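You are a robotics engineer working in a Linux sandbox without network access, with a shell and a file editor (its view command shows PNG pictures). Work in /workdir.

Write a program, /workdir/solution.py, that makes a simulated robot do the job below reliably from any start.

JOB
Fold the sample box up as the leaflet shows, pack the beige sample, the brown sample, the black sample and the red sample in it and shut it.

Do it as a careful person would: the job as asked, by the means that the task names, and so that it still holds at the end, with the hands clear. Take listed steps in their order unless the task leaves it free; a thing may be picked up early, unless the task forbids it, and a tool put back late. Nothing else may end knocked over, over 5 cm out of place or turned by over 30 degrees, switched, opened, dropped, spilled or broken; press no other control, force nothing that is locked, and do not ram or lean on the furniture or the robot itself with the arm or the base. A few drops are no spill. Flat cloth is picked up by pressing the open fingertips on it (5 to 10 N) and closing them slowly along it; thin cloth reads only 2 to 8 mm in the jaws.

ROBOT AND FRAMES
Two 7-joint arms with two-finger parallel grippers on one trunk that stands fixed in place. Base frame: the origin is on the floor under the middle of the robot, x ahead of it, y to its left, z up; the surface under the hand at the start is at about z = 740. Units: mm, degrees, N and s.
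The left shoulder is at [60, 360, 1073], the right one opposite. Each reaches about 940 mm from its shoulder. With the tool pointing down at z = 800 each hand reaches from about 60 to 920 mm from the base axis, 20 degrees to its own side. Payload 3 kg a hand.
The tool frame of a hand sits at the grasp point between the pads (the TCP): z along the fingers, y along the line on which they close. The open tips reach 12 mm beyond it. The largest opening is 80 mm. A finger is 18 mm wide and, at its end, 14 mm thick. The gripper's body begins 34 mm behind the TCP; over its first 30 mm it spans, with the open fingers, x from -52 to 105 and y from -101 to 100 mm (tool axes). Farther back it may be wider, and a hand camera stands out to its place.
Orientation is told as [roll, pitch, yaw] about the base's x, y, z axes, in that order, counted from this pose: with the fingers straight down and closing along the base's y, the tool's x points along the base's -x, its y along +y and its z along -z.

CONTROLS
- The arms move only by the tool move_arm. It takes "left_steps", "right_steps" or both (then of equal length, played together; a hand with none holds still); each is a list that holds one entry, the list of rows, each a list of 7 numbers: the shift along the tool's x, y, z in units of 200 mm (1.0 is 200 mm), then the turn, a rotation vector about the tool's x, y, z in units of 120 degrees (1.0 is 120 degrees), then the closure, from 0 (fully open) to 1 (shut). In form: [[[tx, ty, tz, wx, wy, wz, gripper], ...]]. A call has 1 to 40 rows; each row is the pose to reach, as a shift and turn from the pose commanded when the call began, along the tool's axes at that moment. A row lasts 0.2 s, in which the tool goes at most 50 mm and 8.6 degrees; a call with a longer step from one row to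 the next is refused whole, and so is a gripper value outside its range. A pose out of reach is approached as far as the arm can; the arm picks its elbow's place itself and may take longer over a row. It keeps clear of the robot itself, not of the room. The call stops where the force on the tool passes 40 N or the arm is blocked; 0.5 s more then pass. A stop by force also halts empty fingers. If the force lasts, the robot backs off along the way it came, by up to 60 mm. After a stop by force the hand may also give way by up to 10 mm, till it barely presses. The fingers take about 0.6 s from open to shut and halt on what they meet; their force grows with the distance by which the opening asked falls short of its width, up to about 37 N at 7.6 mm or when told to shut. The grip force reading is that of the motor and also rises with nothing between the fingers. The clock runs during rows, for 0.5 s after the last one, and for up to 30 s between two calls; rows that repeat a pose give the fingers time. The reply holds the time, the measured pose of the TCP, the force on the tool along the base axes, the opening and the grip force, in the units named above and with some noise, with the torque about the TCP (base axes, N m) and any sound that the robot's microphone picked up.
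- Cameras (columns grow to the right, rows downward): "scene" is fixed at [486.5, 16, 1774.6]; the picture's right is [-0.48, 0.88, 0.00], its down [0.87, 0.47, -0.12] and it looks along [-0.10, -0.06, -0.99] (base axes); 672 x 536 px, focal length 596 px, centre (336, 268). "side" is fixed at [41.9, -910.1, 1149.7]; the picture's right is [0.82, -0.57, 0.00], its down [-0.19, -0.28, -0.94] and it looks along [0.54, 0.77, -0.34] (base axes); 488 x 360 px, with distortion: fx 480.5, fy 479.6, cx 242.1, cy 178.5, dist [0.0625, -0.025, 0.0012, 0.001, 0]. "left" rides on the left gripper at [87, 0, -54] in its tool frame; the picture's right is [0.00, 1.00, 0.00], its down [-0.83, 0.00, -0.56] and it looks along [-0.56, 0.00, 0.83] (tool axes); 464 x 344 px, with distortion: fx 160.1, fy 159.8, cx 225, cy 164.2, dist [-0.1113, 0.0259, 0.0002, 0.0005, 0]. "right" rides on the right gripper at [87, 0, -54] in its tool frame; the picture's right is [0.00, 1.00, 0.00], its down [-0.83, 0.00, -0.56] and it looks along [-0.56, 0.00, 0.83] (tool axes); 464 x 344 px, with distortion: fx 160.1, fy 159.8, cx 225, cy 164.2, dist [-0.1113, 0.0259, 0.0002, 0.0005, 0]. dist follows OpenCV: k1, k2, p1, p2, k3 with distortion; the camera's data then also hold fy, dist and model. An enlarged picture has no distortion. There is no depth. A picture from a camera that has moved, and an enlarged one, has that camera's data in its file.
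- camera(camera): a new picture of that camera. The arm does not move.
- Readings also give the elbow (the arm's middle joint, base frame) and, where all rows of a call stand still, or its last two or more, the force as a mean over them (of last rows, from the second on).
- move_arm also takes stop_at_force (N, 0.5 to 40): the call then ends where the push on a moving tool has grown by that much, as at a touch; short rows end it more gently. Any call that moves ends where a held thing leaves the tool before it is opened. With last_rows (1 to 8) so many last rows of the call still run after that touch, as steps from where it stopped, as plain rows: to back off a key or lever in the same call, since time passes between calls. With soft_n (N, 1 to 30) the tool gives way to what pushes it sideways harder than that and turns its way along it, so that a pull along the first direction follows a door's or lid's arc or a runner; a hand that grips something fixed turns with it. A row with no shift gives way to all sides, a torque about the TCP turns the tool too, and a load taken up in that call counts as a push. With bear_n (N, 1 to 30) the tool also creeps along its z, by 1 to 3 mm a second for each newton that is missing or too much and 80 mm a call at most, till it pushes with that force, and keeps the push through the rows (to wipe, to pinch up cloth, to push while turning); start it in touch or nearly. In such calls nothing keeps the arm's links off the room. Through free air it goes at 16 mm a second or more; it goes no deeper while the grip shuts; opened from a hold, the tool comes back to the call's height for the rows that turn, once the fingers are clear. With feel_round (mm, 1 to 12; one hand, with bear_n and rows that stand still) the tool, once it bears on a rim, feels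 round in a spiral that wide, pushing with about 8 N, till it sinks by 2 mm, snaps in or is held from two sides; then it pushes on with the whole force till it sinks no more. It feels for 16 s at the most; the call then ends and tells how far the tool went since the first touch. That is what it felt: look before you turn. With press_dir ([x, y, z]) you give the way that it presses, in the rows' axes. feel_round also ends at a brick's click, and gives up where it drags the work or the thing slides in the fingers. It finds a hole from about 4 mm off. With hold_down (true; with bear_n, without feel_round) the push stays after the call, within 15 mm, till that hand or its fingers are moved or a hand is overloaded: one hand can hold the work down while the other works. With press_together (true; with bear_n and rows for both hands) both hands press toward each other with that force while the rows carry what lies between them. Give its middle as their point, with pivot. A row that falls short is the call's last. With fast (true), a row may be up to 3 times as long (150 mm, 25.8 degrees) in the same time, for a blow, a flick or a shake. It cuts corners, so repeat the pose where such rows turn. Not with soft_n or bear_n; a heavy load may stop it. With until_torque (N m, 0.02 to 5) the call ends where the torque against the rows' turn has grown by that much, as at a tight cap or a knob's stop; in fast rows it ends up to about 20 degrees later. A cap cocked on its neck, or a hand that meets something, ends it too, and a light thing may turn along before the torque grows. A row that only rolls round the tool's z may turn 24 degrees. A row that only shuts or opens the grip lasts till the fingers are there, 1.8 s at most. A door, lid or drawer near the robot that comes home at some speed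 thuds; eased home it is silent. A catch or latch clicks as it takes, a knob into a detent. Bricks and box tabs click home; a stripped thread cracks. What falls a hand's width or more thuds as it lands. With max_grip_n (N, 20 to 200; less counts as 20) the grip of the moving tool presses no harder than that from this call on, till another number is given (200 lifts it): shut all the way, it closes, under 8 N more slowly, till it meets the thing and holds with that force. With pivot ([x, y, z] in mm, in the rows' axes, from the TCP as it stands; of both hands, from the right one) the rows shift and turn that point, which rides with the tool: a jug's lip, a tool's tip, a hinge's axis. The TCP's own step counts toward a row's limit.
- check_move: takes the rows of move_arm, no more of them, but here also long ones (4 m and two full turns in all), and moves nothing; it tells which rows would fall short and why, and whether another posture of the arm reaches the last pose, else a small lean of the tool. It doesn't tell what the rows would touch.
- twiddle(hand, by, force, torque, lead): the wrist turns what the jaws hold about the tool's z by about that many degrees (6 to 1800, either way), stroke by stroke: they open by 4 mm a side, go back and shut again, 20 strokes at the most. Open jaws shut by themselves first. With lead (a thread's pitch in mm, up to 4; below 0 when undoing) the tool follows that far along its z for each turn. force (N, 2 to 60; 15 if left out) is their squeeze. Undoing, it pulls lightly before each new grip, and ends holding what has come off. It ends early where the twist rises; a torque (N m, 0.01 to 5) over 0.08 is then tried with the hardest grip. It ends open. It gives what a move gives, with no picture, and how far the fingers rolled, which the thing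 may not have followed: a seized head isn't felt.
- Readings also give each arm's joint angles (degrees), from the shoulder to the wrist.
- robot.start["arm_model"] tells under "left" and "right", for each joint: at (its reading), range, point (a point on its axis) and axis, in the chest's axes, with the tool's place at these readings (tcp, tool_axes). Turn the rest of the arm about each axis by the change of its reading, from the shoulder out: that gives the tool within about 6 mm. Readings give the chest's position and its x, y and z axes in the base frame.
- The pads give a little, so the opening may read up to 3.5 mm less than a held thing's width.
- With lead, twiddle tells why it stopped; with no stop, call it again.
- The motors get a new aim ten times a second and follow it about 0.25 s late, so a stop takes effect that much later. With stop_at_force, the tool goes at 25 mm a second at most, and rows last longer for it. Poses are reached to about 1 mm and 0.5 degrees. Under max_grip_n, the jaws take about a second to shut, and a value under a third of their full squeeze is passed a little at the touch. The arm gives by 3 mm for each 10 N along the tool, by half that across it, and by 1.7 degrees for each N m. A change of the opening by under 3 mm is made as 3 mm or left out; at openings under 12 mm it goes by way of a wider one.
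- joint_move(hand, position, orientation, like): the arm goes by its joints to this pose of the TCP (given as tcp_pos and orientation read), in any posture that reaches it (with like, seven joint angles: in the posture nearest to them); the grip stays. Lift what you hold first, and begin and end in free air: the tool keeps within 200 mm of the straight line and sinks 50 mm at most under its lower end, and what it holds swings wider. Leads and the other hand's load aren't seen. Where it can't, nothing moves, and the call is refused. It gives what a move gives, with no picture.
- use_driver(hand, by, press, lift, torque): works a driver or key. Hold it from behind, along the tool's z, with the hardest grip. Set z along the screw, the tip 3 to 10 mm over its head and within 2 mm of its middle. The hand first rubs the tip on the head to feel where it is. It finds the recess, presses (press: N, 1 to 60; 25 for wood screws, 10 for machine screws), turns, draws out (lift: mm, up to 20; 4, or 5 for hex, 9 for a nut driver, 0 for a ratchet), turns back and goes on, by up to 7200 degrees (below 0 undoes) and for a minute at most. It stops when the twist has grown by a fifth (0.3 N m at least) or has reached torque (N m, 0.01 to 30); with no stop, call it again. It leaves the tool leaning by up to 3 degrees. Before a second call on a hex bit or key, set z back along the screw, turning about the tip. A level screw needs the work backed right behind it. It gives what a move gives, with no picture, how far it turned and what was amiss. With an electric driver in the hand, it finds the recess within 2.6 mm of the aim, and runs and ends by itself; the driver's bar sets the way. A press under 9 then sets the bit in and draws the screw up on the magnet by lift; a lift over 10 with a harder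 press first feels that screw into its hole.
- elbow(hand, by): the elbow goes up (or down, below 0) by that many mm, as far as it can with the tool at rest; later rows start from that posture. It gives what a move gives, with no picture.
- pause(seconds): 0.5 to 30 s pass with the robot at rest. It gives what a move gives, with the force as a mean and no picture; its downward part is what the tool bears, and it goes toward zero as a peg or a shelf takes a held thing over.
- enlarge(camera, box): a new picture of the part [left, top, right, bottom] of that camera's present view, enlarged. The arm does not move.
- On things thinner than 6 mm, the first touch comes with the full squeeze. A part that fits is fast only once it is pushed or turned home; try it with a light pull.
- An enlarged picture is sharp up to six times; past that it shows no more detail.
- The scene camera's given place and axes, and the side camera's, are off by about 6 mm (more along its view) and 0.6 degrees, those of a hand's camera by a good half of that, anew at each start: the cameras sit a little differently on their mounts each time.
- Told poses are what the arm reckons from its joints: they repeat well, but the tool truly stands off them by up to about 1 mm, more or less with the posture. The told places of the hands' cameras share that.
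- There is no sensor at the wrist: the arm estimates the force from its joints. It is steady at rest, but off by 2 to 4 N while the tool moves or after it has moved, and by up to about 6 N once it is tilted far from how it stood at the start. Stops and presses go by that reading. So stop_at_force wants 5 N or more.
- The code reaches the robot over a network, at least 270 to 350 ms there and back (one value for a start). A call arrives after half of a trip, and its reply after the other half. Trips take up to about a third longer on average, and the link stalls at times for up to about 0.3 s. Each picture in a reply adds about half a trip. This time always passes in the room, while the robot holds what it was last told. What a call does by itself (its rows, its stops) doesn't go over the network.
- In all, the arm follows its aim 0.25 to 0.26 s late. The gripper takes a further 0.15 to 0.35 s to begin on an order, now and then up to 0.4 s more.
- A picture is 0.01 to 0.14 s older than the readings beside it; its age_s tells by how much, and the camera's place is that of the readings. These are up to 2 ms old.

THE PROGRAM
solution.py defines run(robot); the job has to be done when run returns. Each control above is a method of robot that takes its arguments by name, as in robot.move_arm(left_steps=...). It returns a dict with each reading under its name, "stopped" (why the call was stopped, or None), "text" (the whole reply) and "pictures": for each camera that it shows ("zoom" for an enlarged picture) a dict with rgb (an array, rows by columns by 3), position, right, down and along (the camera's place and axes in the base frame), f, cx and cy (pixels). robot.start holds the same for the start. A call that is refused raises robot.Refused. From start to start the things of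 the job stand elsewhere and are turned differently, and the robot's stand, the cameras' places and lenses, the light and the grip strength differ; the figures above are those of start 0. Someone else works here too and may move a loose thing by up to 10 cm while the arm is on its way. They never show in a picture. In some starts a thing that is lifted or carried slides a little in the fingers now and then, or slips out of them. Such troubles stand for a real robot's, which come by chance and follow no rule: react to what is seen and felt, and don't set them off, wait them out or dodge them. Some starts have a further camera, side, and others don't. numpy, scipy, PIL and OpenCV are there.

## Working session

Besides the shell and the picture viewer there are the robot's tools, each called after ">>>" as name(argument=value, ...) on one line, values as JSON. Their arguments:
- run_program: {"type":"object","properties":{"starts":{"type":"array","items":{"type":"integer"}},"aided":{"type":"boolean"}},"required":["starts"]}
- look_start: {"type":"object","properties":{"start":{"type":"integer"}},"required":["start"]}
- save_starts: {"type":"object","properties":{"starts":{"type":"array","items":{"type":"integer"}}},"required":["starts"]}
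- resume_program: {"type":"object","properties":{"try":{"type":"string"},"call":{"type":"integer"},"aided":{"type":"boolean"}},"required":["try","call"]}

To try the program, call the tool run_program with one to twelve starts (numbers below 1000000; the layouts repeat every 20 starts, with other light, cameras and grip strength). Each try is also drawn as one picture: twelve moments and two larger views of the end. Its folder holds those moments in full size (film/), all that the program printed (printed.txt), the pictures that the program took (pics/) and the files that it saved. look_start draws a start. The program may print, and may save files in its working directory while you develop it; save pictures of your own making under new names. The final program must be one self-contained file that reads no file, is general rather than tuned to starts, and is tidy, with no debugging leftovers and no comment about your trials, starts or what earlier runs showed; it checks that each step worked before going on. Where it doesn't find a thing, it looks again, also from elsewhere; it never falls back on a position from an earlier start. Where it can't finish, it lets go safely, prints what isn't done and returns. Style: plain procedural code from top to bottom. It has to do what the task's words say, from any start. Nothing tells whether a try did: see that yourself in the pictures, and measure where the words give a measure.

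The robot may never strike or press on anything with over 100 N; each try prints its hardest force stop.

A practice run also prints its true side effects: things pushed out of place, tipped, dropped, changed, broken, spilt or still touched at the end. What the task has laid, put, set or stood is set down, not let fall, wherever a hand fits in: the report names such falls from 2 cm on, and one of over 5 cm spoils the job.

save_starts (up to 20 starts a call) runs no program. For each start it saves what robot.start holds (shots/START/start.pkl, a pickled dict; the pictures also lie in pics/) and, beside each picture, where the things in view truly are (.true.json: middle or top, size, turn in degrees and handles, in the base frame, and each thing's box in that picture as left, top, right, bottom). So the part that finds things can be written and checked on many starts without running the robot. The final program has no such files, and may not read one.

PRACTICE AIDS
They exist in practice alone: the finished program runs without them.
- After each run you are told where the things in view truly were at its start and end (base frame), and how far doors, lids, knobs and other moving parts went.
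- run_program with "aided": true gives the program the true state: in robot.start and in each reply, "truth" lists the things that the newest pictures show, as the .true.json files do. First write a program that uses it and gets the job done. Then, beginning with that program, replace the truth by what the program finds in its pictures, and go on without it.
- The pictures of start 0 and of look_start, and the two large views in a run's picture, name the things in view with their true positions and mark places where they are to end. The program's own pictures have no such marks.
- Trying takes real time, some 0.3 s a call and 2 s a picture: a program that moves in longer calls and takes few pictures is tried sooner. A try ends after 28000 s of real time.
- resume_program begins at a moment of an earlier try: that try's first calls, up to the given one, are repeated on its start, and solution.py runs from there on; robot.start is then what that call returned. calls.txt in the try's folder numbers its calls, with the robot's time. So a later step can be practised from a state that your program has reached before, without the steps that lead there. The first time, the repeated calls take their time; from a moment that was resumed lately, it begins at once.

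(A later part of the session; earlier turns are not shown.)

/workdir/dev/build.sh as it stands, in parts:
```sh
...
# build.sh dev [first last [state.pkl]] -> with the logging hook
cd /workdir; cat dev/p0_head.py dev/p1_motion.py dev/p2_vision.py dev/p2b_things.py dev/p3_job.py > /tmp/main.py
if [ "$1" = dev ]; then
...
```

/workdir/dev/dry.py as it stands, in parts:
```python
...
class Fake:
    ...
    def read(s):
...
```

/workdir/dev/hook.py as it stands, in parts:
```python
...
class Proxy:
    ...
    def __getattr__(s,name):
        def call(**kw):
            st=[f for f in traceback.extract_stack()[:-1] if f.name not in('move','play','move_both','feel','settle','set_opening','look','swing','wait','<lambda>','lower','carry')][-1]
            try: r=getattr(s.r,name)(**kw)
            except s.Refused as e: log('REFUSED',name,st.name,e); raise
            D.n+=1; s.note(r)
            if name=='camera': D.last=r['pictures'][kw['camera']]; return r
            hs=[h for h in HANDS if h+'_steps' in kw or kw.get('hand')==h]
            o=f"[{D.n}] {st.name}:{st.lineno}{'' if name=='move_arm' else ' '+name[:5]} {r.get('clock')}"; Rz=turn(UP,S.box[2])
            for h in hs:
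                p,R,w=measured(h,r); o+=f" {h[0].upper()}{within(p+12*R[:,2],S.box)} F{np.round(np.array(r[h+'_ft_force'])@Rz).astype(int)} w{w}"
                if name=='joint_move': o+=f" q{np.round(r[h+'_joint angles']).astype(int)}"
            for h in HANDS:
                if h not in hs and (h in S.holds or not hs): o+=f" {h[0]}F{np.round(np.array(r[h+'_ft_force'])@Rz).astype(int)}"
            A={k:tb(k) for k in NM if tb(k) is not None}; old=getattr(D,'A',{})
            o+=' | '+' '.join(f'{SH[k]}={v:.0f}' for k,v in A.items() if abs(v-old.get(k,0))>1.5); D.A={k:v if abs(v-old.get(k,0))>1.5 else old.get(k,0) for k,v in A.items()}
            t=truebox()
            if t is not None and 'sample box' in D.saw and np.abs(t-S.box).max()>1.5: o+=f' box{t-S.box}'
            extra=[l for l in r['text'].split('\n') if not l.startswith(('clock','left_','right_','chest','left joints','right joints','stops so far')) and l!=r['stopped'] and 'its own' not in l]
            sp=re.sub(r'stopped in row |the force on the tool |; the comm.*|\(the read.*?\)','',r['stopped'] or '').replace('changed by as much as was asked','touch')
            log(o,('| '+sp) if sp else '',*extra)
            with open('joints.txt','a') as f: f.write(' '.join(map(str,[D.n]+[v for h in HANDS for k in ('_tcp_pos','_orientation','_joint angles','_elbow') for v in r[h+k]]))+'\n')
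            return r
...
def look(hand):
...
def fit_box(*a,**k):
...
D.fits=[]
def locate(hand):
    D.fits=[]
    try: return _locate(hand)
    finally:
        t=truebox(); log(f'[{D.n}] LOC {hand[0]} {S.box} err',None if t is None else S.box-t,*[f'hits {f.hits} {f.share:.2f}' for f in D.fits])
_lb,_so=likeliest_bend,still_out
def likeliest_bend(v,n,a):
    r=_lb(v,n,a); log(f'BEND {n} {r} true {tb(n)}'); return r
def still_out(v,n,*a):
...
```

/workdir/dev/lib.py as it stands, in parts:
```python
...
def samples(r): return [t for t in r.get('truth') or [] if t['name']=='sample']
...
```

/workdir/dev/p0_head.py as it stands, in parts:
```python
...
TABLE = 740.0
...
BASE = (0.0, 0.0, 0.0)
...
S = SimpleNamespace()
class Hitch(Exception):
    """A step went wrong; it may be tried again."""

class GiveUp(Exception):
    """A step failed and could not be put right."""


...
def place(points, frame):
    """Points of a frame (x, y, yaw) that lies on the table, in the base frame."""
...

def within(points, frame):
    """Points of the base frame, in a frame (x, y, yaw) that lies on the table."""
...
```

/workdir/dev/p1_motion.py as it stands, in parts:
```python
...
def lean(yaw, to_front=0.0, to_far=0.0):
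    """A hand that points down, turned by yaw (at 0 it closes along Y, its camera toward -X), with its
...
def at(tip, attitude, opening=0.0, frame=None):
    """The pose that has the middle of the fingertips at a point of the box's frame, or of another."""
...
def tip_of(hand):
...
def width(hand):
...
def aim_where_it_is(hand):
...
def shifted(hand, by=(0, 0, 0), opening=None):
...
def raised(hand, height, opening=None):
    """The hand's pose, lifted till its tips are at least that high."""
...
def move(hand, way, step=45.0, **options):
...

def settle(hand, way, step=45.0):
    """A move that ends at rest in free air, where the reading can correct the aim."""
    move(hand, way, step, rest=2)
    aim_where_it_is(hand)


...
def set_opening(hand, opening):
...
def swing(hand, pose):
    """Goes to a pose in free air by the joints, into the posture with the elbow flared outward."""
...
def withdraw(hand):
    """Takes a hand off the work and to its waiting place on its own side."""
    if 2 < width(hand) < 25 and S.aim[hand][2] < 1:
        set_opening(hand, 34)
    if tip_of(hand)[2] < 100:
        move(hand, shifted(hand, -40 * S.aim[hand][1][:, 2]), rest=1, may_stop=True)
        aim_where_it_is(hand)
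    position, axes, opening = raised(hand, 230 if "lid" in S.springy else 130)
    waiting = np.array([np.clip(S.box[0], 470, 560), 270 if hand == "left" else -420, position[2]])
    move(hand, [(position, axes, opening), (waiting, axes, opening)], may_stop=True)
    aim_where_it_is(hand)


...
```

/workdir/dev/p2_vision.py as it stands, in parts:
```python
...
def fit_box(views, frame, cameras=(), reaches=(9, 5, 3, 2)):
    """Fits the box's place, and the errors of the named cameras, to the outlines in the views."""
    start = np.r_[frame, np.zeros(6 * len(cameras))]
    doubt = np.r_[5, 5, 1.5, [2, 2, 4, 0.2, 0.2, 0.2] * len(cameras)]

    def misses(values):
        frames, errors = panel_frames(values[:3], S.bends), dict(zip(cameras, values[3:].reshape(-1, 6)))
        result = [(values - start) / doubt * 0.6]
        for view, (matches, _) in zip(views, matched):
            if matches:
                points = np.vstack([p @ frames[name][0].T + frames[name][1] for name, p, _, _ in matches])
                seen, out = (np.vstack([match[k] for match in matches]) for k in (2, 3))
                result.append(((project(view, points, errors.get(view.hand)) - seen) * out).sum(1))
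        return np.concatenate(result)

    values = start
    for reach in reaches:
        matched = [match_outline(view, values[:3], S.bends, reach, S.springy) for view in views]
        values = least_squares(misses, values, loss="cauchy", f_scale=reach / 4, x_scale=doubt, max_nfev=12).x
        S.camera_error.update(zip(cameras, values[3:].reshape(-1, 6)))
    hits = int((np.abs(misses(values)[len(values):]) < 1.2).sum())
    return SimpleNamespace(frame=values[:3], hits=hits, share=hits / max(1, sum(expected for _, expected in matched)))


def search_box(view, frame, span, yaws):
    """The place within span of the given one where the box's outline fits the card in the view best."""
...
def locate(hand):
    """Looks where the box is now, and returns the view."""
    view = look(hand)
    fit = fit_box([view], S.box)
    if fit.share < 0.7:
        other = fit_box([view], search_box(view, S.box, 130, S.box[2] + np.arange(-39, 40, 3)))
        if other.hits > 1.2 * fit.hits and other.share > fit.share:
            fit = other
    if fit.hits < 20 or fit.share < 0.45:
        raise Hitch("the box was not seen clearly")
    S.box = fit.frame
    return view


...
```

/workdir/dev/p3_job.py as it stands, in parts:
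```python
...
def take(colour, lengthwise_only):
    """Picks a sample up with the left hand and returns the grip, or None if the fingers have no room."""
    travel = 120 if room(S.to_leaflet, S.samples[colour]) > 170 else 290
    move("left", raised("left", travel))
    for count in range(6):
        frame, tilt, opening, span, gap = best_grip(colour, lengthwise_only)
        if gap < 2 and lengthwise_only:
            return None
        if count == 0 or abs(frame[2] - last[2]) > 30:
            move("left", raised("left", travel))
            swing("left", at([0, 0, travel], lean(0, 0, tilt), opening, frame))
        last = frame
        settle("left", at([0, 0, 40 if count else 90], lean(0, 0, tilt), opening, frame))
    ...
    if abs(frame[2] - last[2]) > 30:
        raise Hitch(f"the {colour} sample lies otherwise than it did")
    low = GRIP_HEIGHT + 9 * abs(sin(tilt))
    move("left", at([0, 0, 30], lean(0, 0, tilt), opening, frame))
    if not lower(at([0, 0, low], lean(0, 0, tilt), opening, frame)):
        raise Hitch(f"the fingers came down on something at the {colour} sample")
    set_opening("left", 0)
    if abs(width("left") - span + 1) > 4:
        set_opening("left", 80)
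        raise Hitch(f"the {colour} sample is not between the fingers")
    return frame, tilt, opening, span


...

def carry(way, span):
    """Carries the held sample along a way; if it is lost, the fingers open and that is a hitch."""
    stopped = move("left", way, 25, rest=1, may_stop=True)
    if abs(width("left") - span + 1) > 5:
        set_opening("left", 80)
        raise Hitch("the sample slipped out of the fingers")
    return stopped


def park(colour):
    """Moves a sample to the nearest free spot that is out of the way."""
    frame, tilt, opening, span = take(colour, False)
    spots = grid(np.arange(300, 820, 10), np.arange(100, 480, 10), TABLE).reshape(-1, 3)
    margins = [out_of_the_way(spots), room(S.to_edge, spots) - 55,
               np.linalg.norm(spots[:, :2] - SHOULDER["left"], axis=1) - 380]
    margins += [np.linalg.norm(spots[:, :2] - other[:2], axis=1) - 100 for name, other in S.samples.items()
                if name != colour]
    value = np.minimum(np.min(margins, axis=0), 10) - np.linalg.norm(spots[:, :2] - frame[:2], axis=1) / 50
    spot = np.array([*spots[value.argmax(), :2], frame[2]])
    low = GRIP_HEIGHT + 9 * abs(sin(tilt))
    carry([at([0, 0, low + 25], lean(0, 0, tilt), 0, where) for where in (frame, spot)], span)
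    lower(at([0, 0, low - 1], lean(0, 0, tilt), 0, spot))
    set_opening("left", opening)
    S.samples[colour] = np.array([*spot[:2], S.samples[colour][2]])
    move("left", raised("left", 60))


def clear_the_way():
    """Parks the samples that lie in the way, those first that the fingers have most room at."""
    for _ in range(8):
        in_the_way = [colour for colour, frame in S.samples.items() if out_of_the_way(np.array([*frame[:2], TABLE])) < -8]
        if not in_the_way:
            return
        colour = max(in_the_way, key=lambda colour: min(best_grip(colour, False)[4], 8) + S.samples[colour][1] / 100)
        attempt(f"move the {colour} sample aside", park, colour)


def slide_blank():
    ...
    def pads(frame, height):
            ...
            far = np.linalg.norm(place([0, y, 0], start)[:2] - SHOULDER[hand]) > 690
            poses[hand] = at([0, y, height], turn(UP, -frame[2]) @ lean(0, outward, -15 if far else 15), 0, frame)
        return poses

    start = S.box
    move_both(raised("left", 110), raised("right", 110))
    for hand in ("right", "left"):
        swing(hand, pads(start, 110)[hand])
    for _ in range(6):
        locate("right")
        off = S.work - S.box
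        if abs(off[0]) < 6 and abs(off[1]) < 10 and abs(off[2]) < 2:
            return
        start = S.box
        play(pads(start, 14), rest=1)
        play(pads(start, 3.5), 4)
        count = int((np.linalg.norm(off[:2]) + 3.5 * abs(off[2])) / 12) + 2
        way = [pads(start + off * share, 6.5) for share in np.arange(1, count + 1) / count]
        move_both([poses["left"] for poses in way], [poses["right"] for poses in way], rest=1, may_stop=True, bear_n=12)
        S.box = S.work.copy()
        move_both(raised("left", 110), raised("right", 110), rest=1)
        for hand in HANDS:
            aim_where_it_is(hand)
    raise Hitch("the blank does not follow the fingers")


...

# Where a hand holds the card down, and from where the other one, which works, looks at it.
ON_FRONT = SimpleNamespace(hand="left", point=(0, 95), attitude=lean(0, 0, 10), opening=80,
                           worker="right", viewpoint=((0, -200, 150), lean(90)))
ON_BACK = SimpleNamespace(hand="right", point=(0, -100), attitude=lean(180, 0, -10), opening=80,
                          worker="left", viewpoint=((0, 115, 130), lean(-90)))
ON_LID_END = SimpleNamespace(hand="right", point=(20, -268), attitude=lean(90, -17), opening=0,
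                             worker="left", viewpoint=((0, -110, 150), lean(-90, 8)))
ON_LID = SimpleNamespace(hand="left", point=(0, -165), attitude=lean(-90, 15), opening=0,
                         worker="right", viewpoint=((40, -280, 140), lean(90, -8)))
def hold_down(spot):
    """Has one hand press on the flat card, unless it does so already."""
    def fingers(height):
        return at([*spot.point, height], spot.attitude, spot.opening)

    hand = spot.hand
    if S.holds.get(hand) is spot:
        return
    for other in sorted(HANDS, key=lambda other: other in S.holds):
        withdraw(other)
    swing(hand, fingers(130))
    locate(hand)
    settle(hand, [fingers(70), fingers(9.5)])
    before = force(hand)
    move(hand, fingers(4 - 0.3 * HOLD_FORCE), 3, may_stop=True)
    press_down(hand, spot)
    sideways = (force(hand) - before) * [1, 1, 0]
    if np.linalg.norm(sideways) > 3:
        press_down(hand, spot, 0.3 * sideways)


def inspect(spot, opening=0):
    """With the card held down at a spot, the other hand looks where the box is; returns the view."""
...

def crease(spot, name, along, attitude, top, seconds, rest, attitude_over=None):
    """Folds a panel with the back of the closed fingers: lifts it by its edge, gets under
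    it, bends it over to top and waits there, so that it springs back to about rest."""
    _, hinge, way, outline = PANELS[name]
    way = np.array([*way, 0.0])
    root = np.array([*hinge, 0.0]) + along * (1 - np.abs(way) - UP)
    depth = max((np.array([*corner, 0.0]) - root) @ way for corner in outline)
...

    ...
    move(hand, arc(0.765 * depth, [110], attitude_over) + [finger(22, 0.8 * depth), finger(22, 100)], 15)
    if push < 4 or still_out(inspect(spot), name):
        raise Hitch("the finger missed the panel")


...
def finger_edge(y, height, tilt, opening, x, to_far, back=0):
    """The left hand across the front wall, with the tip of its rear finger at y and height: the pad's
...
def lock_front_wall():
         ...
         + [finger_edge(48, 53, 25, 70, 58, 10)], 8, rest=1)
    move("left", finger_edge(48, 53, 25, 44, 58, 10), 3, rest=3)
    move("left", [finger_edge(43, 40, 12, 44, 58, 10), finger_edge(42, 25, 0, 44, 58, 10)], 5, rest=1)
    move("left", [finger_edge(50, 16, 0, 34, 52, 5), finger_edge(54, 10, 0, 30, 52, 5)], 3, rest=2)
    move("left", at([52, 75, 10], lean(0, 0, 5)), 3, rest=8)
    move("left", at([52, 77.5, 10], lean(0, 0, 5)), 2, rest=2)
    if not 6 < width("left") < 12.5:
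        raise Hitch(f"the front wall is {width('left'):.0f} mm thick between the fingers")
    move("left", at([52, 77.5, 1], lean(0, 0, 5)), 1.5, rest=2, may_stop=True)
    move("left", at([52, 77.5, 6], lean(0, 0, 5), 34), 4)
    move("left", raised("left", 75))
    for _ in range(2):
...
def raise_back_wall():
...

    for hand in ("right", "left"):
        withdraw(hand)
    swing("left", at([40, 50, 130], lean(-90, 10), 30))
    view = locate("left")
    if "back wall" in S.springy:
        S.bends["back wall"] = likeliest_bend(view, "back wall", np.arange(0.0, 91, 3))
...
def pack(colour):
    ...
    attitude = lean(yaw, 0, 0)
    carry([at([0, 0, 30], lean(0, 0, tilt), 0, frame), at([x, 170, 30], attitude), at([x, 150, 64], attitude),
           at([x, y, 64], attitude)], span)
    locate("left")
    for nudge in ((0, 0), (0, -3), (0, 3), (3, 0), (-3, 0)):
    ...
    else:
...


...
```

```bash
cd /workdir && cat > /tmp/ed.py <<'E'
def sub(p, *pairs):
    p='/workdir/dev/'+p; s=open(p).read()
    for a,b in zip(pairs[::2],pairs[1::2]):
        assert s.count(a)==1,(s.count(a),a)
        s=s.replace(a,b)
    open(p,'w').write(s)
E
python3 - <<'E'
import sys; sys.path.insert(0,'/tmp')
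from ed import sub
sub('p0_head.py','''class GiveUp(''','''class Lost(Hitch):
    """The box is not where it was looked for."""


class GiveUp(''')
sub('p1_motion.py','''def settle(hand''','''def push_through(hand, poses, step, rest):
    """Reaches one pose after the other, going on where snapping card has stopped the robot."""
    for pose in poses:
        if all(move(hand, pose, step, rest=rest, may_stop=True) for _ in range(3)):
            raise Hitch("the hand is blocked")


def settle(hand''',
'''    move(hand, [(position, axes, opening), (waiting, axes, opening)], may_stop=True)
    aim_where_it_is(hand)
''','''    if np.linalg.norm(waiting - S.aim[hand][0]) > 15:
        move(hand, [(position, axes, opening), (waiting, axes, opening)], may_stop=True)
        aim_where_it_is(hand)
''',
'''                withdraw(hand)
    raise GiveUp''','''                withdraw(hand)
            if isinstance(hitch, Lost):
                locate_from_above()
    raise GiveUp''')
sub('p2_vision.py','''    return SimpleNamespace(frame=values[:3], hits=hits, share=hits / max(1, sum(expected for _, expected in matched)))
''','''    expected = sum(count for _, count in matched)
    return SimpleNamespace(frame=values[:3], hits=hits, expected=expected, share=hits / max(1, expected))
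''',
'''def locate(hand):
    """Looks where the box is now, and returns the view."""
    view = look(hand)
    fit = fit_box([view], S.box)
''','''def locate(hand):
    """Looks where the box is now, and returns the view.  While it is held down, its steady panels may be
    out of sight."""
    view = look(hand)
    fit = fit_box([view], S.box)
    if S.holds and fit.expected < 30:
        return view
''','''        raise Hitch("the box was not seen clearly")
    S.box = fit.frame
    return view
''','''        raise Lost("the box was not seen clearly")
    S.box = fit.frame
    return view


def locate_from_above():
    """Searches a wider stretch of the table for the box, from high up."""
    move("left", raised("left", 300))
    swing("left", at([np.clip(S.box[0], 450, 600), S.box[1] + 60, 300], lean(-90), 80, BASE))
    view = look("left")
    fit = fit_box([view], search_box(view, S.box, 200, S.box[2] + np.arange(-45, 46, 3)))
    if fit.hits > 30 and fit.share > 0.5:
        S.box = fit.frame
    withdraw("left")
''')
sub('p3_job.py','pads(start + off * share, 6.5)','pads(start + off * share, 3.5)',
'    for _ in range(6):\n        locate("right")','    for _ in range(8):\n        locate("right")',
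'''# Where a hand holds the card down, and from where the other one, which works, looks at it.
ON_FRONT = SimpleNamespace(hand="left", point=(0, 95), attitude=lean(0, 0, 10), opening=80,
''','''# Where a hand holds the card down, the Y from which it looks beforehand, and from where the other hand,
# which works, looks at the card.
ON_FRONT = SimpleNamespace(hand="left", point=(0, 95), attitude=lean(0, 0, 10), opening=80, lookout=95,
''','lean(180, 0, -10), opening=80,','lean(180, 0, -10), opening=80, lookout=-100,',
'lean(90, -17), opening=0,','lean(90, -17), opening=0, lookout=-268,',
'attitude=lean(-90, 15), opening=0,','attitude=lean(-90, 15), opening=0, lookout=60,',
'''    swing(hand, fingers(130))
    locate(hand)
    settle(hand, [fingers(70), fingers(9.5)])
''','''    swing(hand, at([spot.point[0], spot.lookout, 130], spot.attitude, spot.opening))
    locate(hand)
    settle(hand, [fingers(100), fingers(9.5)])
''',
'''def crease(spot, name, along, attitude, top, seconds, rest, attitude_over=None):
    """Folds a panel with the back of the closed fingers: lifts it by its edge, gets under
    it, bends it over to top and waits there, so that it springs back to about rest."""
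''','''def crease(spot, name, along, attitude, top, seconds, rest, attitude_over=None):
    """Folds a panel with the back of the closed fingers: lifts it by its edge, gets under it, bends it
    over to top and waits there, so that it springs back to about rest."""
''',
'''    if push < 4 or still_out(inspect(spot), name):''','''    if name.startswith("side") and push < 4 or still_out(inspect(spot), name):''',
'''    move("left", finger_edge(48, 53, 25, 44, 58, 10), 3, rest=3)
    move("left", [finger_edge(43, 40, 12, 44, 58, 10), finger_edge(42, 25, 0, 44, 58, 10)], 5, rest=1)
    move("left", [finger_edge(50, 16, 0, 34, 52, 5), finger_edge(54, 10, 0, 30, 52, 5)], 3, rest=2)
    move("left", at([52, 75, 10], lean(0, 0, 5)), 3, rest=8)
    move("left", at([52, 77.5, 10], lean(0, 0, 5)), 2, rest=2)
    if not 6 < width("left") < 12.5:
        raise Hitch(f"the front wall is {width('left'):.0f} mm thick between the fingers")
    move("left", at([52, 77.5, 1], lean(0, 0, 5)), 1.5, rest=2, may_stop=True)
    move("left", at([52, 77.5, 6], lean(0, 0, 5), 34), 4)
''','''    push_through("left", [finger_edge(48, 53, 25, 44, 58, 10), finger_edge(43, 40, 12, 44, 58, 10),
                          finger_edge(42, 25, 0, 44, 58, 10)], 5, 1)
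    push_through("left", [finger_edge(50, 16, 0, 34, 52, 5), finger_edge(54, 10, 0, 30, 52, 5)], 3, 1)
    move("left", at([52, 76, 10], lean(0, 0, 5)), 3, rest=8, may_stop=True)
    aim_where_it_is("left")
    move("left", shifted("left", opening=0), rest=3, may_stop=True)
    if not 6 < width("left") < 12.5:
        raise Hitch(f"the front wall is {width('left'):.0f} mm thick between the fingers")
    S.box[:2] = place([0, tip_of("left")[1] - 78.3, 0], S.box)[:2]
    move("left", at([52, 77.5, 1], lean(0, 0, 5)), 1.5, rest=2, may_stop=True)
    push_through("left", [at([52, 77.5, 6], lean(0, 0, 5), 34)], 4, 1)
''',
'''    carry([at([0, 0, 30], lean(0, 0, tilt), 0, frame), at([x, 170, 30], attitude), at([x, 150, 64], attitude),
           at([x, y, 64], attitude)], span)
''','''    start = within([*frame[:2], TABLE], S.box)
    lifted = at([0, 0, 30], lean(0, 0, tilt), 0, frame)
    abreast = place([start[0], max(start[1], 150), 30], S.box) - 12 * lifted[1][:, 2]
    carry([lifted, (abreast, *lifted[1:]), at([x, 160, 30], attitude), at([x, 145, 62], attitude),
           at([x, y, 62], attitude)], span)
''',
'''        set_opening("left", 80)
        raise Hitch("the sample slipped out of the fingers")
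    return stopped
''','''        set_opening("left", 80)
        S.samples[colour][:2] = S.aim["left"][0][:2]
        raise Hitch("the sample slipped out of the fingers")
''','''def carry(way, span):''','''def carry(colour, way, span):''','''    stopped = move("left", way, 25, rest=1, may_stop=True)
''','''    move("left", way, 25, rest=1, may_stop=True)
''','carry([at([0, 0, low + 25]','carry(colour, [at([0, 0, low + 25]','''    carry([lifted, (abreast, *lifted[1:]), at([x, 160, 30], attitude), at([x, 145, 62], attitude),
           at(''','''    carry(colour, [lifted, (abreast, *lifted[1:]), at([x, 160, 30], attitude), at([x, 145, 62], attitude),
                   at(''',
'''    move("left", raised("left", travel))
    for count in range(6):''','''    for count in range(6):''')
E
sed -i "s/'lower','carry')/'lower','carry','push_through')/" dev/hook.py dev/dry.py
python3 dev/dry.py 420 | tail -5; dev/build.sh dev
```

```text
420 ('crease', 965) gap=1 Lhand-Rhand4
420 ('crease', 968) gap=3 Lhand-Rhand4
420 ('fold_ear', 990) gap=2 Lhand-Rhand4
570.6999999999933
1388 solution.py
```

>>> run_program(starts=[1,4,6,7], aided=true)

```text
start 1: the program ran to its end; ended at 42 s after 24 calls; force stops 0; side effects: none; picture: runs/051_start1/film.png
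truly, at the start (base frame, mm): sample box middle [358.0, -285.0, 741.0], turned -177.0 degrees; sample middle [443.0, -17.0, 749.0], turned -157.0 degrees; sample box inside top [359.0, -286.0, 743.0], turned -177.0 degrees; sample middle [361.0, 87.0, 749.0], turned -63.0 degrees; sample middle [345.0, 220.0, 749.0], turned 116.0 degrees; sample middle [609.0, 140.0, 749.0], turned 37.0 degrees; sample box left back ear middle [473.0, -384.0, 741.0], turned to 0.0 degrees (shut 90.0, open 0.0); sample box left side middle [469.0, -280.0, 741.0], turned to 0.0 degrees (shut 90.0, open 0.0); sample box left lid wing middle [468.0, -488.0, 741.0], turned to 0.0 degrees (shut 90.0, open 0.0); leaflet middle [734.0, -181.0, 873.0], turned -90.0 degrees; sample box back wall middle [363.0, -390.0, 741.0], turned to -0.0 degrees (shut 90.0, open 0.0); sample box left front ear middle [463.0, -172.0, 741.0], turned to -0.0 degrees (shut 90.0, open 0.0); sample box lid middle [368.0, -490.0, 741.0], turned to 0.0 degrees (shut 90.0, open 0.0); sample box front wall middle [353.0, -180.0, 741.0], turned to -0.0 degrees (shut 90.0, open 0.0); sample box wall top middle [352.0, -153.0, 741.0], turned to -0.0 degrees (shut 90.0, open 0.0); sample box lid flap middle [373.0, -585.0, 741.0], turned to 0.0 degrees (shut 90.0, open 0.0)
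truly, at the end (base frame, mm): sample box middle [358.0, -285.0, 741.0], turned -177.0 degrees; sample middle [443.0, -17.0, 749.0], turned -157.0 degrees; sample box inside top [359.0, -286.0, 743.0], turned -177.0 degrees; sample middle [361.0, 87.0, 749.0], turned -63.0 degrees; sample middle [345.0, 220.0, 749.0], turned 116.0 degrees; sample middle [609.0, 140.0, 749.0], turned 37.0 degrees; sample box left back ear middle [473.0, -384.0, 741.0], turned to 0.0 degrees (shut 90.0, open 0.0); sample box left lid wing middle [468.0, -488.0, 741.0], turned to 0.0 degrees (shut 90.0, open 0.0); sample box back wall middle [363.0, -390.0, 741.0], turned to -0.0 degrees (shut 90.0, open 0.0); sample box lid middle [368.0, -490.0, 741.0], turned to 0.0 degrees (shut 90.0, open 0.0); sample box left side middle [469.0, -280.0, 741.0], turned to 0.0 degrees (shut 90.0, open 0.0); sample box lid flap middle [373.0, -585.0, 741.0], turned to 0.0 degrees (shut 90.0, open 0.0); sample box right lid wing middle [268.0, -498.0, 741.0], turned to 0.0 degrees (shut 90.0, open 0.0); sample box right back ear middle [254.0, -395.0, 741.0], turned to 0.0 degrees (shut 90.0, open 0.0); sample box left front ear middle [463.0, -172.0, 741.0], turned to -0.0 degrees (shut 90.0, open 0.0); sample box right side middle [248.0, -290.0, 741.0], turned to 0.0 degrees (shut 90.0, open 0.0)
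truly, parts that move: sample box left back ear turns from 90 (shut) to 0 (open) degrees: 0 at the start, 0 to 0 on the way, 0 at the end; sample box left side turns from 90 (shut) to 0 (open) degrees: 0 at the start, 0 to 0 on the way, 0 at the end; sample box left lid wing turns from 90 (shut) to 0 (open) degrees: 0 at the start, 0 to 0 on the way, 0 at the end; sample box back wall turns from 90 (shut) to 0 (open) degrees: -0 at the start, -0 to -0 on the way, -0 at the end; sample box left front ear turns from 90 (shut) to 0 (open) degrees: -0 at the start, -0 to -0 on the way, -0 at the end; sample box lid turns from 90 (shut) to 0 (open) degrees: 0 at the start, 0 to 0 on the way, 0 at the end; sample box front wall turns from 90 (shut) to 0 (open) degrees: -0 at the start, -0 to -0 on the way, -0 at the end; sample box wall top turns from 90 (shut) to 0 (open) degrees: -0 at the start, -0 to -0 on the way, -0 at the end
move the black sample aside: it found no way there; nothing moved
move the black sample aside: it found no way there; nothing moved
move the black sample aside: it found no way there; nothing moved
Stopped: could not move the black sample aside.  Not done: laying the blank out, folding the sides, folding the ears, locking the front wall, folding the wings and the flap, raising the back wall, packing the samples, shutting the lid.

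start 4: the program ran to its end; ended at 671 s after 304 calls; force stops 3, the hardest at 53 N; side effects: none; picture: runs/051_start4/film.png
truly, at the start (base frame, mm): sample box middle [608.0, -133.0, 741.0], turned -169.0 degrees; sample middle [411.0, 203.0, 749.0], turned -64.0 degrees; sample box inside top [608.0, -135.0, 743.0], turned -169.0 degrees; sample middle [406.0, -32.0, 749.0], turned 37.0 degrees; sample middle [525.0, 257.0, 749.0], turned 22.0 degrees; sample middle [546.0, 141.0, 749.0], turned 45.0 degrees; leaflet middle [855.0, -166.0, 873.0], turned -81.0 degrees; sample box left side middle [716.0, -113.0, 741.0], turned to 0.0 degrees (shut 90.0, open 0.0); sample box back wall middle [627.0, -237.0, 741.0], turned to -0.0 degrees (shut 90.0, open 0.0); sample box left back ear middle [735.0, -216.0, 741.0], turned to 0.0 degrees (shut 90.0, open 0.0); sample box front wall middle [588.0, -30.0, 741.0], turned to -0.0 degrees (shut 90.0, open 0.0); sample box left front ear middle [696.0, -7.0, 741.0], turned to -0.0 degrees (shut 90.0, open 0.0); sample box right side middle [500.0, -154.0, 741.0], turned to 0.0 degrees (shut 90.0, open 0.0); sample box wall top middle [583.0, -4.0, 741.0], turned to -0.0 degrees (shut 90.0, open 0.0); sample box right back ear middle [519.0, -257.0, 741.0], turned to 0.0 degrees (shut 90.0, open 0.0); sample box inner wall middle [578.0, 22.0, 741.0], turned to 0.0 degrees (shut 90.0, open 0.0)
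truly, at the end (base frame, mm): sample box middle [512.0, 210.0, 741.0], turned -179.0 degrees; sample middle [450.0, 341.0, 749.0], turned -64.0 degrees; sample box inside top [512.0, 208.0, 743.0], turned -179.0 degrees; sample middle [749.0, 171.0, 749.0], turned 37.0 degrees; sample middle [527.0, 316.0, 749.0], turned 1.0 degrees; sample middle [639.0, 281.0, 749.0], turned 45.0 degrees; sample box wall top middle [511.0, 288.0, 789.0], turned to 81.8 degrees (shut 90.0, open 0.0); sample box inner wall middle [511.0, 285.0, 766.0], turned to 97.2 degrees (shut 90.0, open 0.0); sample box front wall middle [511.0, 292.0, 765.0], turned to 89.4 degrees (shut 90.0, open 0.0); sample box left front ear middle [568.0, 289.0, 765.0], turned to 89.6 degrees (shut 90.0, open 0.0); sample box right front ear middle [453.0, 287.0, 766.0], turned to 89.6 degrees (shut 90.0, open 0.0); sample box left side middle [599.0, 211.0, 765.0], turned to 89.6 degrees (shut 90.0, open 0.0); sample box right side middle [425.0, 208.0, 765.0], turned to 88.8 degrees (shut 90.0, open 0.0); sample box left back ear middle [574.0, 129.0, 765.0], turned to 82.9 degrees (shut 90.0, open 0.0); sample box right back ear middle [453.0, 126.0, 765.0], turned to 80.4 degrees (shut 90.0, open 0.0); sample box back wall middle [514.0, 105.0, 744.0], turned to 7.0 degrees (shut 90.0, open 0.0)
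truly, parts that move: sample box left side turns from 90 (shut) to 0 (open) degrees: 0 at the start, 0 to 141.2 on the way, 89.6 at the end; sample box back wall turns from 90 (shut) to 0 (open) degrees: -0 at the start, -0.1 to 30.1 on the way, 7 at the end; sample box left back ear turns from 90 (shut) to 0 (open) degrees: 0 at the start, -13.9 to 153.1 on the way, 82.9 at the end; sample box front wall turns from 90 (shut) to 0 (open) degrees: -0 at the start, -0 to 91.5 on the way, 89.4 at the end; sample box left front ear turns from 90 (shut) to 0 (open) degrees: -0 at the start, -13.9 to 153.3 on the way, 89.6 at the end; sample box right side turns from 90 (shut) to 0 (open) degrees: 0 at the start, 0 to 145 on the way, 88.8 at the end; sample box wall top turns from 90 (shut) to 0 (open) degrees: -0 at the start, -0.5 to 87.2 on the way, 81.8 at the end; sample box right back ear turns from 90 (shut) to 0 (open) degrees: 0 at the start, -24.8 to 148.9 on the way, 80.4 at the end
raise the back wall: stopped in row 29 (right hand): the force on the tool passed its limit at 45 N (the readings are from after the stop); the commanded pose is now the measured one
raise the back wall: stopped in row 23 (right hand): the force on the tool passed its limit at 47 N (the readings are from after the stop); the commanded pose is now the measured one
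raise the back wall: stopped in row 28 (right hand): the force on the tool passed its limit at 53 N (the readings are from after the stop); the commanded pose is now the measured one
Stopped: could not raise the back wall.  Not done: raising the back wall, packing the samples, shutting the lid.

start 6: the program ran to its end; ended at 799 s after 372 calls; force stops 1, the hardest at 40 N; side effects: none; picture: runs/051_start6/film.png
truly, at the start (base frame, mm): sample box middle [465.0, -190.0, 741.0], turned 167.0 degrees; sample middle [649.0, 236.0, 749.0], turned 5.0 degrees; sample box inside top [465.0, -192.0, 743.0], turned 167.0 degrees; sample middle [547.0, 210.0, 749.0], turned 87.0 degrees; sample middle [480.0, 102.0, 749.0], turned -43.0 degrees; sample middle [355.0, 128.0, 749.0], turned 2.0 degrees; sample box left side middle [573.0, -215.0, 741.0], turned to 0.0 degrees (shut 90.0, open 0.0); sample box left back ear middle [549.0, -317.0, 741.0], turned to 0.0 degrees (shut 90.0, open 0.0); sample box back wall middle [442.0, -293.0, 741.0], turned to -0.0 degrees (shut 90.0, open 0.0); sample box left front ear middle [596.0, -110.0, 741.0], turned to -0.0 degrees (shut 90.0, open 0.0); sample box front wall middle [489.0, -88.0, 741.0], turned to -0.0 degrees (shut 90.0, open 0.0); sample box left lid wing middle [516.0, -416.0, 741.0], turned to 0.0 degrees (shut 90.0, open 0.0); sample box lid middle [419.0, -391.0, 741.0], turned to 0.0 degrees (shut 90.0, open 0.0); sample box wall top middle [495.0, -62.0, 741.0], turned to -0.0 degrees (shut 90.0, open 0.0); sample box right side middle [358.0, -166.0, 741.0], turned to 0.0 degrees (shut 90.0, open 0.0); sample box right back ear middle [335.0, -268.0, 741.0], turned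 to 0.0 degrees (shut 90.0, open 0.0)
truly, at the end (base frame, mm): sample box middle [500.0, -26.0, 741.0], turned 177.0 degrees; sample middle [449.0, -16.0, 752.0], turned 87.0 degrees; sample box inside top [500.0, -28.0, 743.0], turned 177.0 degrees; sample middle [500.0, -19.0, 752.0], turned 87.0 degrees; sample middle [550.0, -22.0, 752.0], turned 87.0 degrees; sample middle [496.0, -78.0, 752.0], turned -4.0 degrees; sample box wall top middle [504.0, 53.0, 789.0], turned to 83.3 degrees (shut 90.0, open 0.0); sample box front wall middle [504.0, 56.0, 765.0], turned to 89.4 degrees (shut 90.0, open 0.0); sample box inner wall middle [504.0, 49.0, 766.0], turned to 95.8 degrees (shut 90.0, open 0.0); sample box right front ear middle [447.0, 56.0, 765.0], turned to 89.6 degrees (shut 90.0, open 0.0); sample box lid flap middle [504.0, 44.0, 768.0], turned to 86.6 degrees (shut 90.0, open 0.0); sample box left front ear middle [562.0, 49.0, 765.0], turned to 89.6 degrees (shut 90.0, open 0.0); sample box lid middle [500.0, -33.0, 788.0], turned to 93.1 degrees (shut 90.0, open 0.0); sample box right lid wing middle [418.0, -26.0, 770.0], turned to 91.0 degrees (shut 90.0, open 0.0); sample box right side middle [413.0, -21.0, 765.0], turned to 89.5 degrees (shut 90.0, open 0.0); sample box back wall middle [496.0, -108.0, 765.0], turned to 87.3 degrees (shut 90.0, open 0.0)
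truly, parts that move: sample box left side turns from 90 (shut) to 0 (open) degrees: 0 at the start, 0 to 142.5 on the way, 89.7 at the end; sample box left back ear turns from 90 (shut) to 0 (open) degrees: 0 at the start, -17.9 to 154.1 on the way, 89.4 at the end; sample box back wall turns from 90 (shut) to 0 (open) degrees: -0 at the start, -0.2 to 90.5 on the way, 87.3 at the end; sample box left front ear turns from 90 (shut) to 0 (open) degrees: -0 at the start, -17.9 to 153.5 on the way, 89.6 at the end; sample box front wall turns from 90 (shut) to 0 (open) degrees: -0 at the start, -0 to 91.4 on the way, 89.4 at the end; sample box left lid wing turns from 90 (shut) to 0 (open) degrees: 0 at the start, 0 to 152.6 on the way, 89.9 at the end; sample box lid turns from 90 (shut) to 0 (open) degrees: 0 at the start, -0.1 to 93.5 on the way, 93.1 at the end; sample box wall top turns from 90 (shut) to 0 (open) degrees: -0 at the start, -0.4 to 92.5 on the way, 83.3 at the end
The box is folded, packed and shut.

start 7: the program ran to its end; ended at 629 s after 295 calls; force stops 6, the hardest at 53 N; side effects: none; picture: runs/051_start7/film.png
truly, at the start (base frame, mm): sample box middle [410.0, -145.0, 741.0], turned 168.0 degrees; sample middle [483.0, 99.0, 749.0], turned -15.0 degrees; sample box inside top [410.0, -147.0, 743.0], turned 168.0 degrees; sample middle [392.0, 235.0, 749.0], turned -33.0 degrees; sample middle [588.0, 62.0, 749.0], turned -95.0 degrees; sample middle [612.0, 271.0, 749.0], turned -58.0 degrees; sample box left side middle [518.0, -169.0, 741.0], turned to 0.0 degrees (shut 90.0, open 0.0); sample box left back ear middle [495.0, -271.0, 741.0], turned to 0.0 degrees (shut 90.0, open 0.0); sample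 box back wall middle [388.0, -248.0, 741.0], turned to -0.0 degrees (shut 90.0, open 0.0); sample box left front ear middle [541.0, -64.0, 741.0], turned to -0.0 degrees (shut 90.0, open 0.0); sample box front wall middle [433.0, -42.0, 741.0], turned to -0.0 degrees (shut 90.0, open 0.0); sample box left lid wing middle [463.0, -370.0, 741.0], turned to 0.0 degrees (shut 90.0, open 0.0); sample box wall top middle [439.0, -16.0, 741.0], turned to -0.0 degrees (shut 90.0, open 0.0); sample box lid middle [366.0, -346.0, 741.0], turned to 0.0 degrees (shut 90.0, open 0.0); sample box right side middle [303.0, -121.0, 741.0], turned to 0.0 degrees (shut 90.0, open 0.0); sample box inner wall middle [444.0, 10.0, 741.0], turned to 0.0 degrees (shut 90.0, open 0.0)
truly, at the end (base frame, mm): sample box middle [442.0, 173.0, 741.0], turned 177.0 degrees; sample middle [530.0, 361.0, 749.0], turned -15.0 degrees; sample box inside top [442.0, 171.0, 743.0], turned 177.0 degrees; sample middle [450.0, 289.0, 749.0], turned -26.0 degrees; sample middle [721.0, 309.0, 749.0], turned -95.0 degrees; sample middle [612.0, 271.0, 749.0], turned -58.0 degrees; sample box wall top middle [446.0, 251.0, 789.0], turned to 85.2 degrees (shut 90.0, open 0.0); sample box inner wall middle [446.0, 247.0, 766.0], turned to 93.9 degrees (shut 90.0, open 0.0); sample box front wall middle [446.0, 254.0, 765.0], turned to 89.4 degrees (shut 90.0, open 0.0); sample box left front ear middle [503.0, 248.0, 765.0], turned to 89.6 degrees (shut 90.0, open 0.0); sample box right front ear middle [389.0, 254.0, 766.0], turned to 89.6 degrees (shut 90.0, open 0.0); sample box left side middle [529.0, 168.0, 765.0], turned to 90.0 degrees (shut 90.0, open 0.0); sample box right side middle [356.0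, 177.0, 765.0], turned to 88.9 degrees (shut 90.0, open 0.0); sample box left back ear middle [499.0, 88.0, 765.0], turned to 82.5 degrees (shut 90.0, open 0.0); sample box right back ear middle [378.0, 94.0, 765.0], turned to 81.8 degrees (shut 90.0, open 0.0); sample box left lid wing middle [516.0, 6.0, 827.0], turned to 90.5 degrees (shut 90.0, open 0.0)
truly, parts that move: sample box left side turns from 90 (shut) to 0 (open) degrees: 0 at the start, 0 to 144.3 on the way, 90 at the end; sample box left back ear turns from 90 (shut) to 0 (open) degrees: 0 at the start, -22.9 to 152.5 on the way, 82.5 at the end; sample box back wall turns from 90 (shut) to 0 (open) degrees: -0 at the start, -0.2 to 39.3 on the way, 21.2 at the end; sample box left front ear turns from 90 (shut) to 0 (open) degrees: -0 at the start, -22.9 to 152.6 on the way, 89.6 at the end; sample box front wall turns from 90 (shut) to 0 (open) degrees: -0 at the start, -0 to 91.2 on the way, 89.4 at the end; sample box left lid wing turns from 90 (shut) to 0 (open) degrees: 0 at the start, 0 to 153.4 on the way, 90.5 at the end; sample box wall top turns from 90 (shut) to 0 (open) degrees: -0 at the start, -0.5 to 96.8 on the way, 85.2 at the end; sample box lid turns from 90 (shut) to 0 (open) degrees: 0 at the start, -0.1 to 78.4 on the way, 45.7 at the end
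raise the back wall: stopped in row 29 (right hand): the force on the tool passed its limit at 53 N (the readings are from after the stop); the commanded pose is now the measured one
raise the back wall: stopped in row 7 (left hand): the force on the tool passed its limit at 40 N (the readings are from after the stop); the commanded pose is now the measured one
raise the back wall: stopped in row 29 (right hand): the force on the tool passed its limit at 52 N (the readings are from after the stop); the commanded pose is now the measured one
Stopped: could not raise the back wall.  Not done: raising the back wall, packing the samples, shutting the lid.
```

```bash
cd /workdir; sed -n '/==== stage 5/,$p' runs/051_start6/log.txt | grep -v "take:\|withdraw" | cut -c1-210
```

```text
==== stage 5 call 261
[265] raise_back_wall:1117 joint 559.7 L[39.6 49.6 129.6] F[2 2 0] w0.0 q[-35 60 74 118 -64 55 -22] | box[-0.7 4. 0.1] 
[266] raise_back_wall:1117 561.2 L[39.6 50.1 129.9] F[2 1 -1] w30.1 | box[-0.7 4. 0.1] 
[267] LOC l [499.5 -26.5 -2.6] err [-0.3 -1.3 0.1] hits 126 0.91
[268] raise_back_wall:1121 564.0 L[87.6 50.7 32.7] F[0 2 -1] w30.1 | 
[269] raise_back_wall:1122 565.7 L[87.4 50.6 32.9] F[-1 2 -1] w2.5 | 
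[270] raise_back_wall:1126 joint 569.5 R[-0.2 -315.3 105.5] F[2 1 1] w0.0 q[-94 57 79 147 -62 45 -142] | box[-0. 1.6 -0.3] 
[271] raise_back_wall:1126 571.0 R[-0. -315.4 105.5] F[2 1 1] w40.0 | box[-0. 1.6 -0.3] 
[272] raise_back_wall:1127 572.8 R[0.5 -286.2 13.6] F[3 -1 0] w40.0 | 
[273] raise_back_wall:1128 574.5 R[-0.3 -285.3 14.2] F[4 2 2] w2.5 | flap=72 
[274] raise_back_wall:1132 580.6 R[-0.3 -123.6 202.2] F[-3 -1 3] w2.5 | ebF=88 lid=15 flap=58 box[0.6 9.1 -1.7] 
[275] raise_back_wall:1133 584.0 R[-0.5 -268.6 80.2] F[0 3 0] w2.5 | ebF=83 lid=1 flap=78 
[276] raise_back_wall:1134 586.1 R[-0.8 -269. 80.1] F[1 2 1] w50.0 | box[0.7 4. -0.2] 
[277] raise_back_wall:1135 589.0 R[-0.5 -329.6 151.2] F[3 1 -1] w0.0 | box[0.4 3.5 -0.2] 
[278] raise_back_wall:1136 joint 591.1 R[-0.1 -326.7 124.3] F[4 0 0] w0.0 q[-104 76 78 145 -52 49 -68] | box[0.6 3.9 -0.5] 
[279] raise_back_wall:1137 593.0 R[-0.4 -306.8 45.9] F[2 0 1] w0.0 | box[0.7 4. -0.2] 
[280] raise_back_wall:1140 601.9 R[-0.7 -74.8 89.8] F[3 -3 4] w0.0 | ebF=90 bw=90 lid=14 box[-0.1 2.2 -0.5] 
[281] raise_back_wall:1140 605.3 R[-0.7 -74.8 89.8] F[3 -3 3] w0.0 | box[-0.1 2.2 -0.5] 
[282] raise_back_wall:1141 609.3 R[0.3 -338.2 147.1] F[4 3 0] w0.0 | ebF=86 bw=42 flap=76 
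[283] raise_back_wall:1144 610.7 L[87. 50.5 32.5] F[0 0 -2] w29.5 | 
[284] raise_back_wall:1145 612.0 L[86. 50.3 99.3] F[1 1 -2] w29.5 | lid=3 
[285] raise_back_wall:1146 614.1 L[-1.2 40. 169.6] F[1 0 -1] w79.6 | 
[286] LOC l [499.7 -26. -2.9] err [-0. -0.9 -0.2] hits 115 0.81
BEND back wall 33.0 true 42.3
==== stage 6 call 286
[290] SEE beige[649 280 5] e[-1. -1.1 0. ] brown[539 279 88] e[-1.2 -1.2 0.5]
[292] SEE beige[649 280 5] e[-1. -1.1 0. ] brown[539 279 88] e[-1.2 -1.3 0.5]
[296] pack:1168 634.2 L[-52.2 7.3 61.4] F[1 0 -1] w65.3 | 
[297] LOC l [500. -25.6 -3. ] err [0.4 -0.4 -0.1] hits 85 1.00
[298] pack:1172 636.3 L[-51.7 7.1 59.3] F[0 -1 0] w65.3 | 
[299] pack:1173 639.3 L[-50.8 7. 6.9] F[0 1 4] w65.3 | 
[300] pack:1182 640.6 L[-50.6 7. 5.9] F[0 1 1] w73.3 | 
[301] pack:1184 642.0 L[-51. 7.7 109.6] F[1 1 -1] w73.3 | 
[306] SEE brown[539 280 88] e[-1.1 -0.3 0.5]
[308] SEE brown[539 280 88] e[-1.1 -0.3 0.5]
[312] pack:1168 662.6 L[1.2 7.4 62.4] F[0 2 -2] w65.3 | 
[313] LOC l [498.6 -25.1 -2.9] err [-1. 0.3 0.2] hits 82 0.99
[314] pack:1172 664.7 L[1. 7.3 61. ] F[1 1 -1] w65.3 | 
[315] pack:1173 668.3 L[-0. 7.1 7.2] F[1 0 2] w65.3 | | 12 (left hand): touch
[316] pack:1182 670.0 L[-0. 7.1 7.2] F[1 0 1] w73.4 | 
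[317] pack:1184 671.5 L[-0.4 7.5 109.3] F[0 0 -1] w73.4 | 
[322] SEE black[590 379 138] e[-0.9 -0.4 -0.5]
[324] SEE black[590 379 138] e[-0.9 -0.4 -0.5]
[328] pack:1168 697.1 L[52.8 7.3 64.1] F[2 0 1] w65.2 | 
[329] LOC l [498.6 -25.2 -2.9] err [-1. 0.2 0.1] hits 47 0.77
[330] pack:1172 699.2 L[53. 7.6 61.8] F[1 0 1] w65.2 | 
[331] pack:1173 702.6 L[51.4 6.3 12.5] F[0 2 1] w65.2 | | 12 (left hand): touch
[332] pack:1173 704.0 L[51.2 6.7 12.4] F[0 2 0] w65.2 | | 2 (left hand): touch
[333] pack:1182 705.3 L[51.2 6.7 12.3] F[0 2 0] w73.3 | 
[334] pack:1184 706.7 L[51.2 7. 110.2] F[0 1 -1] w73.3 | 
[339] SEE red[449 350 2] e[0. -1. 0.5]
[341] SEE red[449 350 2] e[0. -1. 0.5]
[345] pack:1168 729.4 L[0.9 -51.8 62.2] F[1 1 0] w65.3 | 
[346] LOC l [499. -25.2 -3.1] err [-0.6 0.2 -0.1] hits 31 0.63 hits 24 0.24
[347] pack:1172 731.6 L[1.4 -51.4 60.6] F[0 0 1] w65.3 | 
[348] pack:1173 735.2 L[-0. -52.6 7.2] F[1 1 3] w65.3 | | 12 (left hand): touch
[349] pack:1182 737.0 L[0.1 -52.6 7.2] F[1 1 2] w73.4 | 
[350] pack:1184 738.4 L[-0.2 -52.8 110.1] F[0 0 -1] w73.4 | 
==== stage 7 call 350
[351] shut_lid:1189 joint 740.3 L[-0.1 60.6 190.1] F[-1 0 -1] w73.4 q[-38 44 80 123 -52 61 -23] | 
[352] shut_lid:1189 742.0 L[-0. 60.3 190.4] F[0 0 -1] w0.0 | 
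[353] LOC l [499.8 -26.3 -2.9] err [0.1 -0.9 0.1] hits 115 0.81
[354] shut_lid:1191 745.1 L[-0.5 82.2 57. ] F[0 1 0] w0.0 | 
[355] shut_lid:1192 747.5 L[0.4 81.8 50.5] F[-2 4 17] w0.0 | 
[356] shut_lid:1193 joint 748.8 R[-0.5 -327.4 135. ] F[3 1 1] w0.0 q[-104 72 81 146 -53 50 -65] | 
[357] shut_lid:1194 750.0 R[-0. -266.9 105. ] F[3 0 -1] w0.0 | 
[358] shut_lid:1195 758.7 R[1.6 -7.1 90.6] F[3 -1 2] w0.0 | bw=90 lid=61 
[359] shut_lid:1197 760.5 L[-0. 113. 75.2] F[2 1 -1] w0.0 | 
[360] shut_lid:1198 762.0 R[2.1 -8.2 81.6] F[2 1 3] w0.0 | lid=67 
[361] shut_lid:1199 764.9 L[0.7 69.8 72.8] F[1 4 0] w0.0 | flap=113 
[362] shut_lid:1200 767.2 L[0.7 70.5 54.4] F[1 5 1] w0.0 R[2.2 -3.5 67.5] F[3 -3 10] w0.0 | lid=78 flap=125 
[363] shut_lid:1201 770.0 L[0.4 158.4 85.8] F[1 -2 -2] w0.0 | ebF=90 lid=81 flap=95 
[364] shut_lid:1202 772.7 R[2. -0.2 49.6] F[3 -2 5] w0.0 | bw=89 lid=94 flap=86 | 8 (right hand): touch
[365] shut_lid:1204 pause 781.6 lF[0 0 -2] rF[4 -1 4] | 
[366] shut_lid:1205 783.1 R[2.5 -1.5 79.9] F[2 -1 1] w0.0 | bw=87 
[367] shut_lid:1206 784.9 R[0.4 -60.8 199.5] F[3 1 0] w0.0 | ebN=89 
[368] shut_lid:1208 pause 790.8 lF[1 1 -1] rF[3 1 0] | 
[369] shut_lid:1209 792.8 L[-0.4 169.7 129.6] F[0 1 0] w0.0 | 
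[370] LOC l [499.6 -27.6 -2.9] err [-0.4 -1.6 0.1] hits 91 0.99
BEND lid 88.0 true 93.1
PRINT The box is folded, packed and shut.
```

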